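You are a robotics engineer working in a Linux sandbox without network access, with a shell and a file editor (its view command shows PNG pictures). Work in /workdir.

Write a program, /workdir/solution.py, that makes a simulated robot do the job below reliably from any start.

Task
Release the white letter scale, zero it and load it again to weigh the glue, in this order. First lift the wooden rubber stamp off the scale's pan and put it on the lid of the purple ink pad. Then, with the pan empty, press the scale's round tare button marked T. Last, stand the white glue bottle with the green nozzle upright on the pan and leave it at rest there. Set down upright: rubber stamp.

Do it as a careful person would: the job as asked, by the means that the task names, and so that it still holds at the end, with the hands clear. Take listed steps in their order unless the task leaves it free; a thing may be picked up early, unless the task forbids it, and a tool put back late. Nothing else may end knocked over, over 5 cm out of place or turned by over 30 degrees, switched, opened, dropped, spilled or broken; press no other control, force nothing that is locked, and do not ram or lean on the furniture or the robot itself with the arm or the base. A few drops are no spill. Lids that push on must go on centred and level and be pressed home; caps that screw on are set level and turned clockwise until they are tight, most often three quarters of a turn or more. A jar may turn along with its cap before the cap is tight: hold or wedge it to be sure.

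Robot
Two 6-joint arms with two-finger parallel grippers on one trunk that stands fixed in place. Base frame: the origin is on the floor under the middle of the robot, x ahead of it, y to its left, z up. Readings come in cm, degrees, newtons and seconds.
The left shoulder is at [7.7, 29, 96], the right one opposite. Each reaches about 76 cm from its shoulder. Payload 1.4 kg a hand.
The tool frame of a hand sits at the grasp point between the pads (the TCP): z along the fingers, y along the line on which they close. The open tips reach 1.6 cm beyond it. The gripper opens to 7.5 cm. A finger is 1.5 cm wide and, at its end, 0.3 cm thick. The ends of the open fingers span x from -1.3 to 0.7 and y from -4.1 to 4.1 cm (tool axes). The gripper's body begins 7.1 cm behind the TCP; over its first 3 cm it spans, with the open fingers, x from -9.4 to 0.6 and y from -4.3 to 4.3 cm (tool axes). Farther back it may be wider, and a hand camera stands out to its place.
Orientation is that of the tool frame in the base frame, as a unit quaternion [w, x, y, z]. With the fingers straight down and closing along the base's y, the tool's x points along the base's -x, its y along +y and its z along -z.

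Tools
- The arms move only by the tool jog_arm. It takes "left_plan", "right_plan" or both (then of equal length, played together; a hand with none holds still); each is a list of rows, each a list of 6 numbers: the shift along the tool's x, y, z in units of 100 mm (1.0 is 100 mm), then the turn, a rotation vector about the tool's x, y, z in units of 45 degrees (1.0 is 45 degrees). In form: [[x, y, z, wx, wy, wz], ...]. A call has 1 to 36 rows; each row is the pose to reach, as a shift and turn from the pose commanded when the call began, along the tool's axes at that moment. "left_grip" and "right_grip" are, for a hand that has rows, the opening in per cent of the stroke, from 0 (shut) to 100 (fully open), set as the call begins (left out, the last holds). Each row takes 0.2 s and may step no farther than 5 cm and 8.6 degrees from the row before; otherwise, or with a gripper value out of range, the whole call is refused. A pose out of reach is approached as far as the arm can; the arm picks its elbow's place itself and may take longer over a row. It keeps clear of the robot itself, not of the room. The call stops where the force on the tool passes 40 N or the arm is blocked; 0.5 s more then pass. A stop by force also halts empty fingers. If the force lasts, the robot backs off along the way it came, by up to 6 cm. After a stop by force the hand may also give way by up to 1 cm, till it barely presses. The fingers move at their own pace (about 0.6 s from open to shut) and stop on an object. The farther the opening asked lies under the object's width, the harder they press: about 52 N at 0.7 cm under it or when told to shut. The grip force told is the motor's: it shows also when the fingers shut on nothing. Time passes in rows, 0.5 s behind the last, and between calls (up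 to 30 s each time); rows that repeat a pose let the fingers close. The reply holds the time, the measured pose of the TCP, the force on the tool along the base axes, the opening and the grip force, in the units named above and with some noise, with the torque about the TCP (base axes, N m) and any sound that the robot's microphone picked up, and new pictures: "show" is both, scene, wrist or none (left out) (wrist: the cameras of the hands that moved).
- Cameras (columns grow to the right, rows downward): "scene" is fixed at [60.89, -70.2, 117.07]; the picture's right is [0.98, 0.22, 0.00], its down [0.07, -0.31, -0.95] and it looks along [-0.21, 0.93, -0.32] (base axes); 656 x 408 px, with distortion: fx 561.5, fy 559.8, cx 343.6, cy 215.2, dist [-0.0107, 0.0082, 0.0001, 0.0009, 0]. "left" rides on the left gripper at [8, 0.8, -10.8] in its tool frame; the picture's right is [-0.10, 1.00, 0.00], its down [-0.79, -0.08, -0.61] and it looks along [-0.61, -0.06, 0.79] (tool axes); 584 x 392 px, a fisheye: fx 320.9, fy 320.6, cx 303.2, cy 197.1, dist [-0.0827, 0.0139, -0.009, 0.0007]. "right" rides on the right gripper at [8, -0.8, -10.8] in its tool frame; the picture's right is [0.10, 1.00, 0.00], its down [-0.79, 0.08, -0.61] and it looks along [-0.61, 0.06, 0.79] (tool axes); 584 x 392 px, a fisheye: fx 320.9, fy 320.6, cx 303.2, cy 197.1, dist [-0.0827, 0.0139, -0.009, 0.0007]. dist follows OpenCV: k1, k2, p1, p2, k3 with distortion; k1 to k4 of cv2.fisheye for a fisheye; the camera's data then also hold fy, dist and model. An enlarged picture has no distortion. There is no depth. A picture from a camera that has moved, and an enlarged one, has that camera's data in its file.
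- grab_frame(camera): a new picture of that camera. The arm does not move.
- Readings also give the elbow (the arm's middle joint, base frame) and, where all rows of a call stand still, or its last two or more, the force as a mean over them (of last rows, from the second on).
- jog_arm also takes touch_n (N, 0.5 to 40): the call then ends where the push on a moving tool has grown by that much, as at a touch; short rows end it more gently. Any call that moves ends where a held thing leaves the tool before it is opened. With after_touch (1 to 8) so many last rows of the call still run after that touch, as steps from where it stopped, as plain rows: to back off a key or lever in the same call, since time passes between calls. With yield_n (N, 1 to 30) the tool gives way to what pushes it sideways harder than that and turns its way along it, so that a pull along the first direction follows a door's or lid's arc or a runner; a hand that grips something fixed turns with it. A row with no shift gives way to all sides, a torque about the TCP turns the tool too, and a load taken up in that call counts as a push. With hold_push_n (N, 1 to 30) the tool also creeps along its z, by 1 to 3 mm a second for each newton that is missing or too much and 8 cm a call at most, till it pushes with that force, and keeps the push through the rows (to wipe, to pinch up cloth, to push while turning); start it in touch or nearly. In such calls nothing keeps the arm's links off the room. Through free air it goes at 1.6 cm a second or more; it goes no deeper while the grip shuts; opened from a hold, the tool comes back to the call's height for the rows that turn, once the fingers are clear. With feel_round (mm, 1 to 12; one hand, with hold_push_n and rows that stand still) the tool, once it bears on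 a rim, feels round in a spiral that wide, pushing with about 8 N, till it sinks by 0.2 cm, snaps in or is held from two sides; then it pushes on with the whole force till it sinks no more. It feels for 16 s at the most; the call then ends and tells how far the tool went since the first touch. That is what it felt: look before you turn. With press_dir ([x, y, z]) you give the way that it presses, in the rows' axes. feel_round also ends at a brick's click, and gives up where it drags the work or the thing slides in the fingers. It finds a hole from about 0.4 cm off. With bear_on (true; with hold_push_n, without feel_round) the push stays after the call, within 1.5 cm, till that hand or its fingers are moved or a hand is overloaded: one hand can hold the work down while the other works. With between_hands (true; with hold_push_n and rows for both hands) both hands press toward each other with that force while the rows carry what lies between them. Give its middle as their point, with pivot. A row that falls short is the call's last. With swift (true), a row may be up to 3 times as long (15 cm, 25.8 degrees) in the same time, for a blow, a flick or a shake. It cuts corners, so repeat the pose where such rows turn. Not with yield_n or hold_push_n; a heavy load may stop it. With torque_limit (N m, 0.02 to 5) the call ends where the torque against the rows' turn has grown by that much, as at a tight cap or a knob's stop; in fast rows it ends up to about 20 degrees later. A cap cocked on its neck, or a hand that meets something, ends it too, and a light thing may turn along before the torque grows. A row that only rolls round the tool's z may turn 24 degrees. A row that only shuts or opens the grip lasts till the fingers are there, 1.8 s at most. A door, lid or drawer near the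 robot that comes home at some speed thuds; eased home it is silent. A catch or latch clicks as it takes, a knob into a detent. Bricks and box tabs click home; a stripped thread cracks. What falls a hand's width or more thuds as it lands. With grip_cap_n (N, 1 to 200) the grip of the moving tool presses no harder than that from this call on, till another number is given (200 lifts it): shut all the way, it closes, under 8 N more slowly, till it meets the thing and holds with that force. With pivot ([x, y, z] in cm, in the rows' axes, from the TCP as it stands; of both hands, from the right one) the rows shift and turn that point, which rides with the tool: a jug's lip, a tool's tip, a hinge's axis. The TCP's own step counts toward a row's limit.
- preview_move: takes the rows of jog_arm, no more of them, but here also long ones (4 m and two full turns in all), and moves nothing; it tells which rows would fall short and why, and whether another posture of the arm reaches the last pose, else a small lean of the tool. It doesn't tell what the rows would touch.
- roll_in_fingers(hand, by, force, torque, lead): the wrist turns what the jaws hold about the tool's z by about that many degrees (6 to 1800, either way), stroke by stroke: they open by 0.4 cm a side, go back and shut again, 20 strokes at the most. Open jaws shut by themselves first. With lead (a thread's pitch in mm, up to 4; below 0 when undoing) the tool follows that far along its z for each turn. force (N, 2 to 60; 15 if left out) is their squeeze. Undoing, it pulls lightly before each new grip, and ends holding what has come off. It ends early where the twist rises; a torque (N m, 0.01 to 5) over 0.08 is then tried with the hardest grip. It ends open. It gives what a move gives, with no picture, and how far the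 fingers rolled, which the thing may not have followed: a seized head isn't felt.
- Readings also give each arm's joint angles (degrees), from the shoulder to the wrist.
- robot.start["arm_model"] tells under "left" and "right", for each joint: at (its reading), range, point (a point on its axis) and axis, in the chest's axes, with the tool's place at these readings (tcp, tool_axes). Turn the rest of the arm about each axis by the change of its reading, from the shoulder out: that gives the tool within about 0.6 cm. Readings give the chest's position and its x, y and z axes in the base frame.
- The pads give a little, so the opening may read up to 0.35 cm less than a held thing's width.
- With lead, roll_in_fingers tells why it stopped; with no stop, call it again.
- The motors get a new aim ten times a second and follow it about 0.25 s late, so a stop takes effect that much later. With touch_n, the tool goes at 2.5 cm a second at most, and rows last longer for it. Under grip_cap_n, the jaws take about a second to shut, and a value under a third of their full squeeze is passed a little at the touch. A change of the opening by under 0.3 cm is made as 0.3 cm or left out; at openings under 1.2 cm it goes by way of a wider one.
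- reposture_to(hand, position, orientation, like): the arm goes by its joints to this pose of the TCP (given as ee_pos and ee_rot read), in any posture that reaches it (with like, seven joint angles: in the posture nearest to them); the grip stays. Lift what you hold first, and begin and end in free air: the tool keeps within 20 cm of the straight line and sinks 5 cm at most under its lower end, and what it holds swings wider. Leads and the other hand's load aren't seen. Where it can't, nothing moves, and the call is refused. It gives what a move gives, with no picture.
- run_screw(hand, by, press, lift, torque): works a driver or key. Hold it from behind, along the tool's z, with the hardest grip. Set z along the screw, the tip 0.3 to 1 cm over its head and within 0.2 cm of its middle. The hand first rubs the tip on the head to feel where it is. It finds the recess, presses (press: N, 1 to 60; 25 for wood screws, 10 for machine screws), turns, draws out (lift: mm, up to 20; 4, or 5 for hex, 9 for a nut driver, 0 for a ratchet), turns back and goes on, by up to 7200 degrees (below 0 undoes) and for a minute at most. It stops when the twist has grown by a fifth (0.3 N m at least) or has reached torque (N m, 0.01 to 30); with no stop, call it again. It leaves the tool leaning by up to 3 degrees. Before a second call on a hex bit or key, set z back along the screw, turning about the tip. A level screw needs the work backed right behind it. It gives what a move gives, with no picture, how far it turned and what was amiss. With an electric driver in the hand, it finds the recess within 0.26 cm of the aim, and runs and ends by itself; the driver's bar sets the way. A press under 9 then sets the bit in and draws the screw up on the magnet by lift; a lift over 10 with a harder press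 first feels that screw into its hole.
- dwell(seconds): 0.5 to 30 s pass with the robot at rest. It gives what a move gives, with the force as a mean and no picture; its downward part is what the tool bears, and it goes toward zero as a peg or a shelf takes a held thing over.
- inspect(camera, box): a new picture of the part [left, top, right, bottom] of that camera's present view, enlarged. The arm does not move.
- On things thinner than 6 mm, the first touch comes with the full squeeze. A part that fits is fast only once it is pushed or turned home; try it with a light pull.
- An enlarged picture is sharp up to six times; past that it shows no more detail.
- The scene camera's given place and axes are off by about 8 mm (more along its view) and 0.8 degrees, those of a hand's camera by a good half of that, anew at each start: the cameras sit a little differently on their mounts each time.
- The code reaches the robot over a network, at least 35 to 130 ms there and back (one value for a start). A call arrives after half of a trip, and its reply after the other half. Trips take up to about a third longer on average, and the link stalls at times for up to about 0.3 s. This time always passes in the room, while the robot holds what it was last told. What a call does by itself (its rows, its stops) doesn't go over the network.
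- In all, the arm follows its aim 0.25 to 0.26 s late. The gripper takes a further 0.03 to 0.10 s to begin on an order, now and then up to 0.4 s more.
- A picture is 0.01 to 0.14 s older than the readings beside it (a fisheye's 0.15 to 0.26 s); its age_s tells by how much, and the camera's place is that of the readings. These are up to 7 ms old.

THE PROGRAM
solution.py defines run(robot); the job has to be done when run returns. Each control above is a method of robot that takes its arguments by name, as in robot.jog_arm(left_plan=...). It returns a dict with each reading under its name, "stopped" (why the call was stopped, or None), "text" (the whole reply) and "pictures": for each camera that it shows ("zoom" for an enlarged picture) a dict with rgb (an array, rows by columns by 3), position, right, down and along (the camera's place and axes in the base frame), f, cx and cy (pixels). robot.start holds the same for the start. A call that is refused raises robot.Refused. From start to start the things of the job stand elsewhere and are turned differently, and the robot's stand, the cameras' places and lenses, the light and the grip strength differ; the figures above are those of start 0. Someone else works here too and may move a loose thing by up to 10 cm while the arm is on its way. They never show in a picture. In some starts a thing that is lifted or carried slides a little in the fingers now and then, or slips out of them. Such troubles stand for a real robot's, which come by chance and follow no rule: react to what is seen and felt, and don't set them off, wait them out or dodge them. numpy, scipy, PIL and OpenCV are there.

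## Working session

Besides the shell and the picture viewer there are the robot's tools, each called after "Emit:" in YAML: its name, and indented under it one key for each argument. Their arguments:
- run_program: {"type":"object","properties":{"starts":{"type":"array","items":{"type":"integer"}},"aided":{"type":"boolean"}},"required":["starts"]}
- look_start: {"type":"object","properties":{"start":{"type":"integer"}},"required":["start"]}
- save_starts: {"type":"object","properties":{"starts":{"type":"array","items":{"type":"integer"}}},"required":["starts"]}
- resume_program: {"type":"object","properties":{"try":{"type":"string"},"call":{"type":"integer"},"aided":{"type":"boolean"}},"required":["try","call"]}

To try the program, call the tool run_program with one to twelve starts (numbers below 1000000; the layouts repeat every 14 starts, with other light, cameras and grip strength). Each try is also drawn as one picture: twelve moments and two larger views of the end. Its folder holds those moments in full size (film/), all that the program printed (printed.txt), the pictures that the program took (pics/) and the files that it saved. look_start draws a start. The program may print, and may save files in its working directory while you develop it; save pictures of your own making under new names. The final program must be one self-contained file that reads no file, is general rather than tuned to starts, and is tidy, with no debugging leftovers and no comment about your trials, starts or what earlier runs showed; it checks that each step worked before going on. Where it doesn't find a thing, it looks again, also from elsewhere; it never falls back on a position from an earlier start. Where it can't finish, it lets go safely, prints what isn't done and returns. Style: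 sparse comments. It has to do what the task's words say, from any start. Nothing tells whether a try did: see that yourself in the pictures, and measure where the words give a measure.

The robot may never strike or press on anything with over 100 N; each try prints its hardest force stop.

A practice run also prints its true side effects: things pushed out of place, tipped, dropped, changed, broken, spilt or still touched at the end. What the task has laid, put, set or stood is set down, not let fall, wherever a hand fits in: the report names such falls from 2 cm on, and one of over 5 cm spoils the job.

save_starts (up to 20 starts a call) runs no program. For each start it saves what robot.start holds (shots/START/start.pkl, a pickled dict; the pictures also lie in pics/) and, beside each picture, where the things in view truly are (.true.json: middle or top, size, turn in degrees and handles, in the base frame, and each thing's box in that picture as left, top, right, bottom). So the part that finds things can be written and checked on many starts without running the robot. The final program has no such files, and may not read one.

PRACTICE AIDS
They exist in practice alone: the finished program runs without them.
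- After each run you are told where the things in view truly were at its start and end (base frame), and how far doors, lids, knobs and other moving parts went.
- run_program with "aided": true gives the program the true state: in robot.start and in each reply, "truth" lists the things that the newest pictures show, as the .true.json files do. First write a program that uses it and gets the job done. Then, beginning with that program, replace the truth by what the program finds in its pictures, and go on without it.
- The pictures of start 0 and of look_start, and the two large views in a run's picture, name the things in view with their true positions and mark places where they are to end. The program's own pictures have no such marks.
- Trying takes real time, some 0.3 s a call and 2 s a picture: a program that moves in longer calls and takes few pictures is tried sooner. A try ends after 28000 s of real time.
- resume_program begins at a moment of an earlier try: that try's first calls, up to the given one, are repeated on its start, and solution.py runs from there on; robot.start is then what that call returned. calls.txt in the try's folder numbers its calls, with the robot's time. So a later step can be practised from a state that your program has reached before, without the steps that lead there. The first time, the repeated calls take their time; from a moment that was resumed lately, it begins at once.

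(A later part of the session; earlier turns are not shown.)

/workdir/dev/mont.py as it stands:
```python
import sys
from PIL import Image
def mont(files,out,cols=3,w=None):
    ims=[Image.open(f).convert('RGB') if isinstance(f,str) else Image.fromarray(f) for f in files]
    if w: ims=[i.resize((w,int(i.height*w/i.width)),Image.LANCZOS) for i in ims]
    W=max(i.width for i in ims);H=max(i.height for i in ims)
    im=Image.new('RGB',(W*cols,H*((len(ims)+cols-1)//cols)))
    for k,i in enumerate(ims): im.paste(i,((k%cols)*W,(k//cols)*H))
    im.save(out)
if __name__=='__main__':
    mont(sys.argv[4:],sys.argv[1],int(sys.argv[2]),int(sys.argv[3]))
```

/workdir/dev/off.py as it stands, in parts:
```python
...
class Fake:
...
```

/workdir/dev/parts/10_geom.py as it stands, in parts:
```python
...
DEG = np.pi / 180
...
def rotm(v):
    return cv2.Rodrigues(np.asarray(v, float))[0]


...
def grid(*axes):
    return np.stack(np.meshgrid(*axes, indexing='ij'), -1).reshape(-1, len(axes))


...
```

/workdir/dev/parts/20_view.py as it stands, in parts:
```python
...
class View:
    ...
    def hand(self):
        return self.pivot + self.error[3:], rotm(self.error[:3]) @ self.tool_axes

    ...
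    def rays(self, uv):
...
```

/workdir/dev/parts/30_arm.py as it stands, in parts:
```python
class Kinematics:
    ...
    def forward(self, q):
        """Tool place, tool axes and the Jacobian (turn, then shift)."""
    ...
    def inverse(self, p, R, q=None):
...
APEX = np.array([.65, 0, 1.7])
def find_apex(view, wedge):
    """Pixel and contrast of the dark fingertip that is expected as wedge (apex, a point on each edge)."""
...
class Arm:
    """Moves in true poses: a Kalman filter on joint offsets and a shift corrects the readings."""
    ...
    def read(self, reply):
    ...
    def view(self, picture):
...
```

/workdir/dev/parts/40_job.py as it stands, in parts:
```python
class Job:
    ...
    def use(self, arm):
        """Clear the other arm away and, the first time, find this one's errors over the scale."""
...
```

View /workdir/runs/005_start0/film.png

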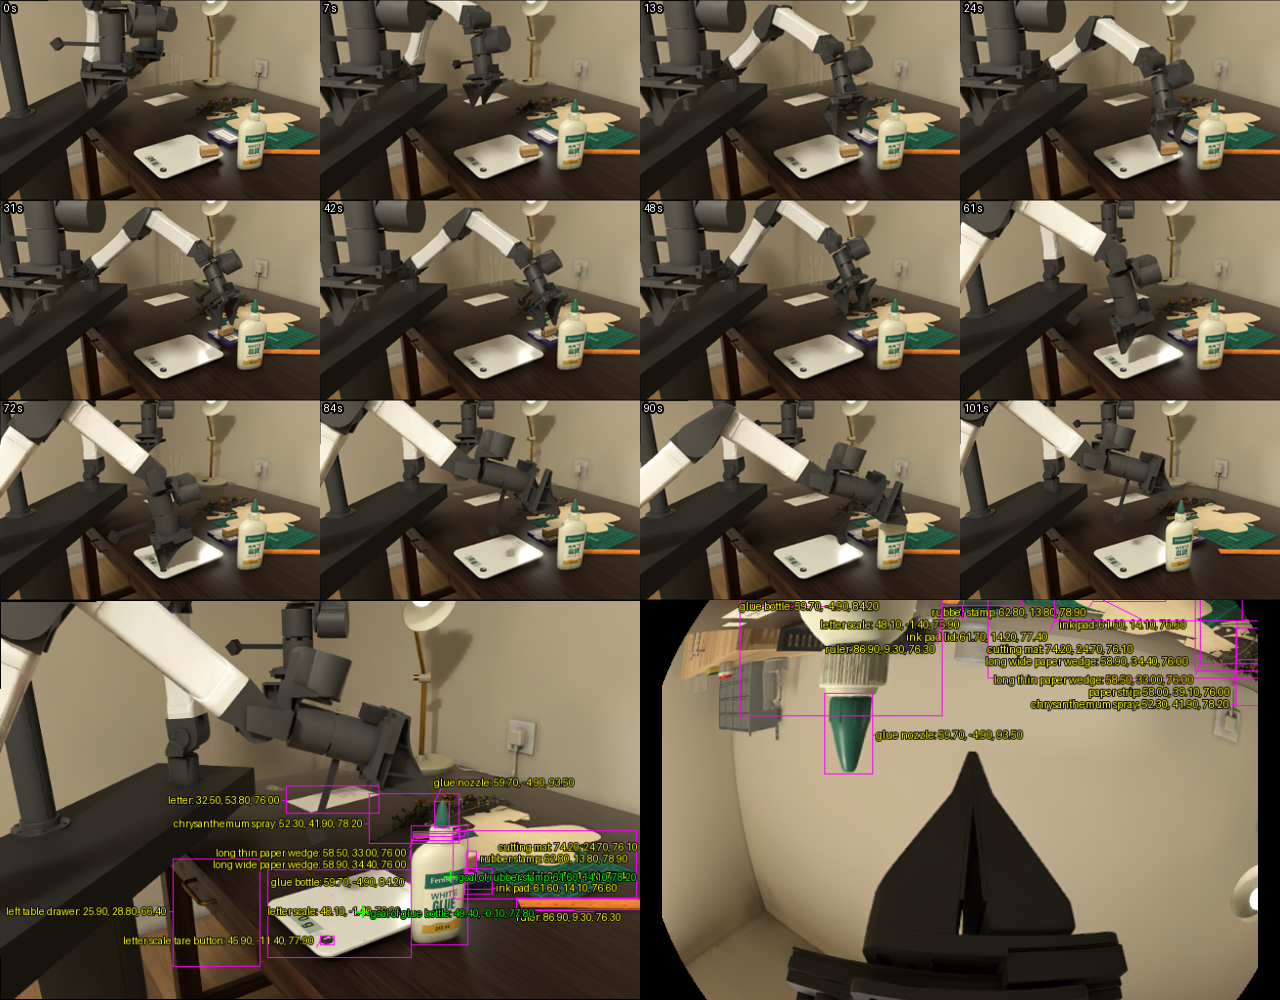

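```bash
cd /workdir/dev; cat >> off.py <<'EOF'
def load(run):
    return pickle.load(open(glob.glob(f'/workdir/runs/{run}*/log.pkl')[0],'rb'))
def pics(d,calls):
    out=[]
    for c in calls:
        for p in d['log'][c-1][2].get('pictures',{}).values():
            img=np.array(p['rgb']);cv2.putText(img,str(c),(5,25),0,.8,(255,255,0),2);out.append(img)
    return out
EOF
cat > t17.py <<'EOF'
from off import *
d=load('005')
for i,(n,k,r) in enumerate(d['log'][:9]): print(i+1,n,k.get('left_grip'),k.get('box'),r.get('left_grip_width'))
for i in range(96,104): n,k,r=d['log'][i];print(i+1,n,r.get('right_grip_width'),r.get('right_finger_force'),r.get('right_ee_pos'),r.get('right_ft_force'))
print(d['log'][73][2]['text'][:300]);print(d['log'][74][2]['text'])
mont(pics(d,[8,22,27,31,60,84,96,102,78]),'a.png',3,500)
EOF
python t17.py
```

```text
1 grab_frame None None None
2 jog_arm None None 7.49
3 jog_arm 60.0 None 4.51
4 jog_arm None None 4.51
5 grab_frame None None None
6 jog_arm None None 4.51
7 grab_frame None None None
8 inspect None [210, 67, 396, 253] None
9 jog_arm 100.0 None 7.49
97 jog_arm 2.78 51.6 [67.56, -2.53, 92.59] [-5.1, -2.2, 1.4]
98 jog_arm 2.78 52.4 [67.33, -2.65, 92.94] [-1.6, -0.4, -5.3]
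99 jog_arm 2.78 52.1 [67.05, -2.79, 93.41] [-1.7, -0.4, -5.1]
100 jog_arm 2.82 0.0 [67.91, -2.32, 97.14] [-2.3, -1.4, -2.0]
101 jog_arm 0.22 52.0 [67.91, -2.45, 97.56] [7.9, 2.5, -0.3]
102 grab_frame None None None None
103 jog_arm 0.22 51.5 [61.89, -1.88, 97.48] [7.5, 3.0, 1.0]
104 jog_arm 0.0 37.0 [55.93, -0.43, 96.94] [0.0, -0.6, -0.2]
taken
clock: 72.0
left_ee_pos: [26.98, 31.09, 100.59]
left_ee_rot: [0.019, 0.048, 0.998, 0.023]
left_ft_force: [2.1, -0.1, 1.1]
left_torque: [-0.01, 0.0, -0.06]
left_grip_width: 7.46
left_finger_force: 0.0
left_joint angles: [0.1, -5.8, 0.0, 103.9, 79.7, 92.5, -5.4]
left_elbow: [5.3, 30.0, 122.31]
right_ee_pos: [45.48, -11.05, 79.94]
right_ee_rot: [0.148, -0.203, 0.967, 0.042]
right_ft_force: [0.4, -0.1, 3.5]
right_torque: [-0.06, 0.09, -0.02]
right_grip_width: 0.0
right_finger_force: 37.7
right_joint angles: [25.2, 39.2, 0.0, 93.7, 29.4, 89.3, 1.7]
right_elbow: [22.9, -21.98, 116.49]
right joints allow a turn about the tool's z of: [120.0, -120.0]
chest position: [0.01, -0.02, 95.99]
chest axes: [[1.0, 0.0, 0.0001], [0.0, 1.0, 0.0], [-0.0001, 0.0, 1.0]]
heard: click
```

View /workdir/dev/a.png

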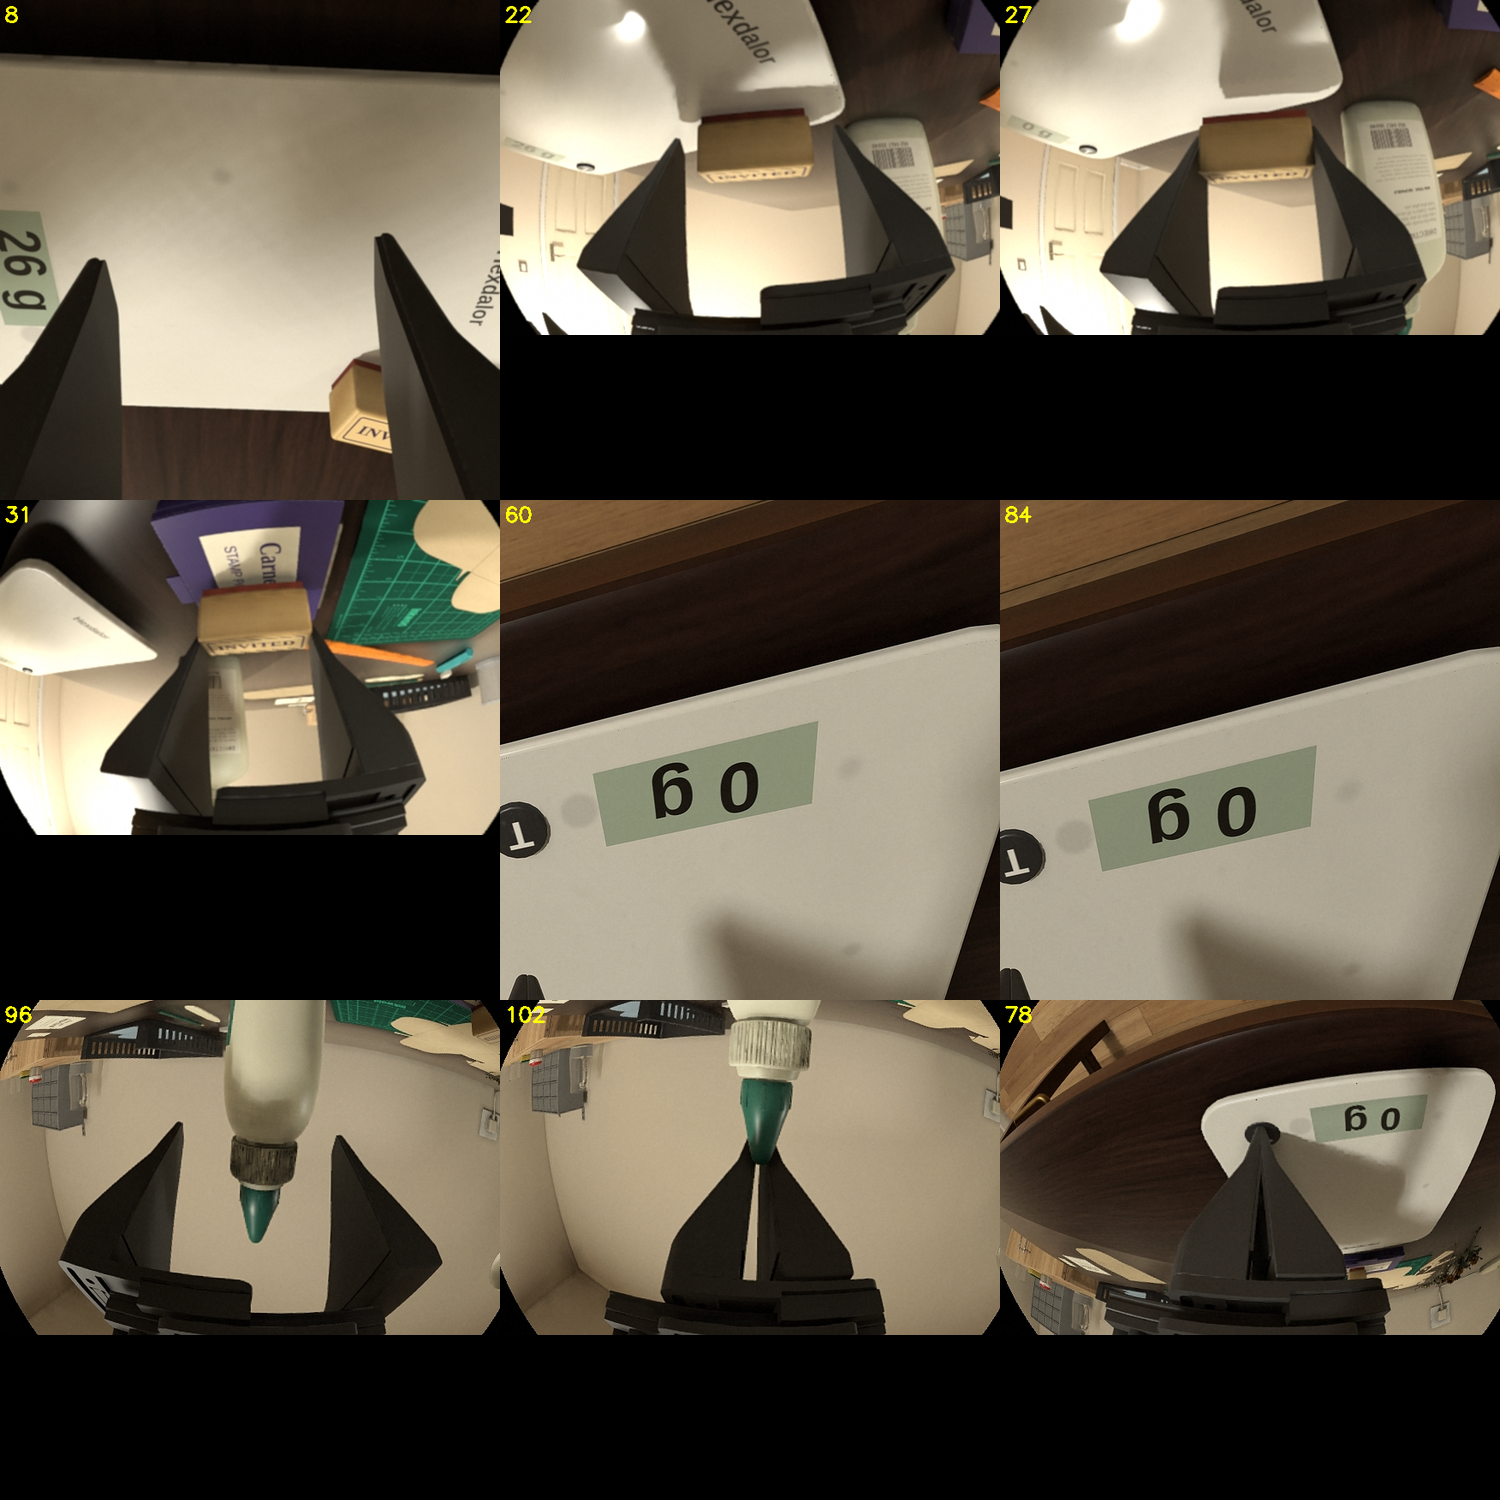

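```bash
cd /workdir/dev; cat > t17.py <<'EOF'
from off import *
d=load('005')
for i in list(range(96,101))+list(range(22,26)):
    n,k,r=d['log'][i];h='right' if 'right_plan' in k else 'left';w,x,y,z=r[h+'_ee_rot'];R=Rotation.from_quat([x,y,z,w]).as_matrix()
    print(i+1,len(k[h+'_plan']),R@np.array(k[h+'_plan'][-1][:3])*10,R@np.array(k[h+'_plan'][-1][3:])*45,r[h+'_ee_pos'],r[h+'_ft_force'],r[h+'_joint angles'],r['stopped'],r.get('heard'))
print([k for k in d['log'][74][2] if 'left' not in k and 'right' not in k],d['log'][74][2].get('heard'))
print([(i+1,r['text'].split('heard')[1]) for i,(n,k,r) in enumerate(d['log']) if 'heard' in r['text']])
for h,c,w in(('left',8,4.51),('left',22,7.49),('left',11,7.49),('right',56,4.51),('right',96,7.49),('right',90,7.49)):
    a=Arm(Fake(d['start']),h);a.width=w;pic=list(d['log'][c-1][2]['pictures'].values())[0];v=a.view(pic);p,R=v.hand()
    tips = APEX + np.outer([-1, 1], [0, w / 2 + .15, 0])
    F=np.array([find_apex(v, p + (tip + [[0, 0, 0], [-.8, 0, -.8], [0, np.sign(tip[1]) * .3, -1.1]]) @ R.T) for tip in tips])
    D=v.rays(F[:,:2])@R;X=a.mount_p+D*((1.7-a.mount_p[2])/D[:,2])[:,None]
    print(h,c,pic['f'],pic['cx'],pic['cy'],F[:,2],X[0],X[1],X[1,1]-X[0,1],v.stated[0]-p,a.mount_p)
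EOF
python t17.py
```

```text
97 5 [0. 0. 0.] [0. 0. 0.] [67.56, -2.53, 92.59] [-5.1, -2.2, 1.4] [23.7, 49.9, 0.0, 77.0, -21.8, 88.9, 0.7] None None
98 4 [0.12 0.06 3.41] [ 0.  0. -0.] [67.33, -2.65, 92.94] [-1.6, -0.4, -5.3] [23.7, 49.2, 0.0, 74.6, -15.7, 88.9, 0.7] None None
99 3 [0.31 0.15 2.43] [ 0.98 -2.13 -0.09] [67.05, -2.79, 93.41] [-1.7, -0.4, -5.1] [23.7, 48.3, 0.0, 74.2, -13.3, 88.8, 0.7] None None
100 3 [0.41 0.21 2.07] [ 1.31 -2.87  0.  ] [67.91, -2.32, 97.14] [-2.3, -1.4, -2.0] [23.8, 46.8, 0.0, 73.1, -16.3, 88.9, 0.8] None None
101 1 [-0.33 -0.19 -0.89] [-0.53  1.16 -0.07] [67.91, -2.45, 97.56] [7.9, 2.5, -0.3] [23.6, 46.4, 0.0, 73.3, -16.6, 88.9, 0.8] None None
23 5 [0. 0. 0.] [0. 0. 0.] [56.7, -1.88, 80.97] [-4.1, 2.5, 0.1] [29.4, 59.7, 0.0, 59.1, 26.3, 71.6, -33.5] None None
24 2 [-0.    0.01  1.62] [ 0.01  0.01 -0.  ] [56.41, -1.71, 81.48] [2.3, -1.0, -1.2] [29.3, 59.6, 0.0, 57.7, 29.1, 71.6, -33.5] None None
25 1 [ 0.22 -0.13  0.88] [-0.45 -0.95  0.12] [56.49, -1.74, 81.66] [1.8, -0.2, -2.9] [29.4, 59.3, 0.0, 57.9, 28.8, 71.8, -33.1] None None
26 1 [ 0.16 -0.1   0.74] [-0.38 -0.74 -0.36] [56.6, -1.93, 82.59] [4.8, -1.7, -2.0] [29.5, 58.4, 0.0, 57.9, 28.8, 71.8, -33.2] None None
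['stopped', 'text', 'clock', 'chest position', 'chest axes', 'heard', 'pictures'] click
[(75, ': click')]
left 8 900.3 292.6 413.9 [0.58 0.55] [ 1.15 -2.79  1.7 ] [1.14 2.4  1.7 ] 5.195776907502086 [-7.74  7.34  8.17] [  8.08   0.75 -10.71]
left 22 320.9 303.2 197.1 [0.47 0.38] [ 1.1  -4.38  1.7 ] [1.73 4.05 1.7 ] 8.43033431538213 [-4.78 12.09  3.38] [  8.08   0.75 -10.71]
left 11 320.9 303.2 197.1 [0.32 0.4 ] [ 0.18 -4.37  1.7 ] [1.12 4.07 1.7 ] 8.437582139265377 [-4.82 12.07  3.41] [  8.08   0.75 -10.71]
right 56 897.8 285.8 420.3 [0.48 0.38] [ 1.24 -2.66  1.7 ] [1.26 2.49 1.7 ] 5.147250052019301 [-8.48 -6.65  7.97] [  8.    -0.79 -10.73]
right 96 320.9 303.2 197.1 [0.56 0.51] [ 1.23 -4.35  1.7 ] [1.26 4.18 1.7 ] 8.529534365008814 [-11.02  -5.82  -4.95] [  8.    -0.79 -10.73]
right 90 320.9 303.2 197.1 [0.54 0.49] [ 1.23 -4.35  1.7 ] [1.26 4.18 1.7 ] 8.529534365008814 [-11.02  -5.8   -4.98] [  8.    -0.79 -10.73]
```

```bash
cd /workdir/dev; cat > t18.py <<'EOF'
from off import *
import matplotlib;matplotlib.use('Agg');import matplotlib.pyplot as plt
fig,ax=plt.subplots(2,6,figsize=(18,6))
d=load(sys.argv[1])
for j,h in enumerate(('left','right')):
    a=Arm(Fake(d['start']),h);aim=a.aim;D=[]
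    for i,(n,k,r) in enumerate(d['log']):
        if n!='jog_arm' or h+'_plan' not in k: continue
        row=np.array(k[h+'_plan'][-1]);aim=(aim[0]+aim[1]@row[:3]*10,aim[1]@rotm(row[3:]*45*DEG));a.read(r)
        if r['stopped']: aim=a.read_p,a.read_R;continue
        qa=a.kin.inverse(*aim,a.q);qr=a.kin.inverse(a.read_p,a.read_R,a.q)
        if qa is None or qr is None: continue
        J=a.kin.forward(a.q)[2];tau=J[:3].T@np.array(r[h+'_torque'])+J[3:].T@a.force/100
        D.append(np.r_[(qa-qr)/DEG,-tau,i+1])
        if h=='right' and i>94: print(i+1,D[-1][:12],aim[0]-a.read_p)
    D=np.array(D)
    for m in range(6): ax[j,m].scatter(D[:,m],D[:,6+m],c=D[:,12]);ax[j,m].grid()
plt.tight_layout();plt.savefig('a.png',dpi=80)
EOF
python t18.py 005
```

```text
Traceback (most recent call last):
  File "/workdir/dev/t18.py", line 2, in <module>
    import matplotlib;matplotlib.use('Agg');import matplotlib.pyplot as plt
    ^^^^^^^^^^^^^^^^^
ModuleNotFoundError: No module named 'matplotlib'
```

View /workdir/dev/a.png

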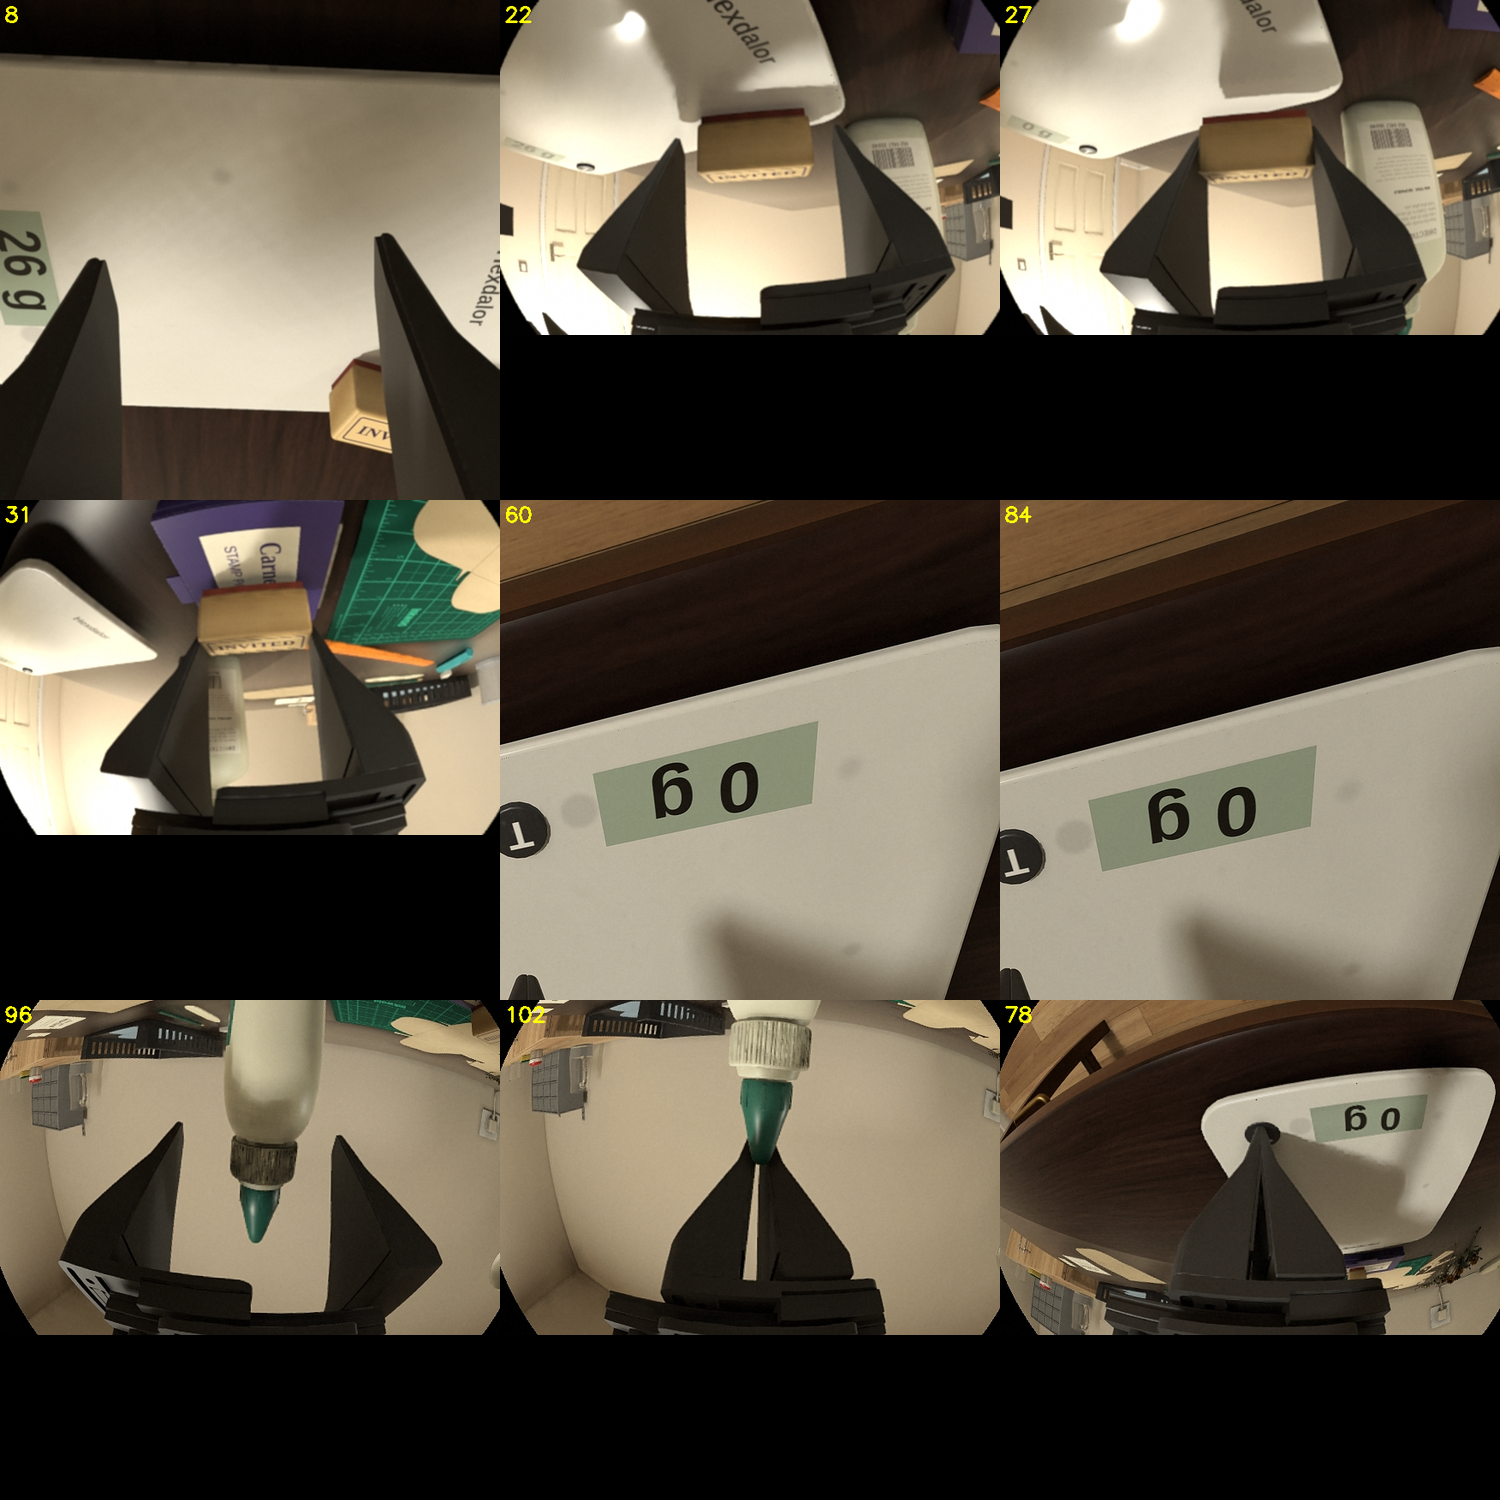

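```bash
cd /workdir/dev; sed -i '/matplotlib/d;/plt\./d' t18.py; sed -i 's/    for m in range(6): ax.*/    for m in range(6): c=np.polyfit(D[:,m],D[:,6+m],1);print(h,m,"Nm\/deg",c.round(3),"res",np.std(np.polyval(c,D[:,m])-D[:,6+m]).round(3),"dq pct",np.percentile(D[:,m],[5,25,50,75,95]))/' t18.py; python t18.py 005
```

```text
left 0 Nm/deg [ 0.65 -0.04] res 0.345 dq pct [-0.3  -0.08 -0.02  0.21  0.33]
left 1 Nm/deg [0.52 0.31] res 1.035 dq pct [-1.28 -0.74  0.23  0.81  1.77]
left 2 Nm/deg [2.41 0.27] res 1.22 dq pct [-0.75 -0.26  0.    0.42  0.73]
left 3 Nm/deg [-0.64  0.03] res 1.276 dq pct [-0.67 -0.43 -0.24  0.17  0.55]
left 4 Nm/deg [0.07 0.02] res 0.15 dq pct [-0.19  0.24  0.36  0.43  0.58]
left 5 Nm/deg [ 0.01 -0.01] res 0.157 dq pct [-0.26 -0.19 -0.01  0.17  0.37]
97 [-0.08  0.88 -0.72  0.33 -0.2  -0.09  0.    0.78 -0.44 -0.22 -0.02 -0.  ] [ 0.15  0.02 -0.56]
98 [-0.04 -1.47 -1.09  0.12 -0.07  0.01 -0.19 -3.34 -2.56 -1.16  0.05 -0.03] [0.37 0.14 2.5 ]
99 [-0.02 -2.16 -1.5  -2.15 -0.08  0.04 -0.21 -3.2  -2.5  -1.14  0.04 -0.  ] [0.82 0.37 4.48]
100 [-0.07 -1.44 -0.95 -1.05 -0.03 -0.03  0.22 -1.43 -1.53 -0.85 -0.05  0.04] [0.36 0.11 2.82]
101 [ 0.02 -1.03 -0.1  -0.57 -0.03 -0.05  0.65 -0.46  1.1   0.6  -0.21  0.06] [0.08 0.07 1.49]
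103 [ 0.42 -1.08  0.11 -0.04  0.1   0.61  0.38  0.43  2.02  0.95  0.01  0.04] [-0.27  0.41  1.05]
right 0 Nm/deg [ 0.63 -0.03] res 0.281 dq pct [-0.27 -0.11  0.02  0.09  0.32]
right 1 Nm/deg [ 1.05 -0.12] res 0.887 dq pct [-1.44 -0.47  0.51  0.88  2.23]
right 2 Nm/deg [1.87 0.09] res 0.96 dq pct [-0.98 -0.73  0.02  0.35  0.81]
right 3 Nm/deg [ 0.01 -0.24] res 0.839 dq pct [-2.27 -0.64 -0.2   0.12  0.6 ]
right 4 Nm/deg [-0.08  0.  ] res 0.093 dq pct [-0.32 -0.16 -0.03  0.12  0.16]
right 5 Nm/deg [ 0.1  -0.01] res 0.038 dq pct [-0.25 -0.11 -0.05  0.06  0.49]
```

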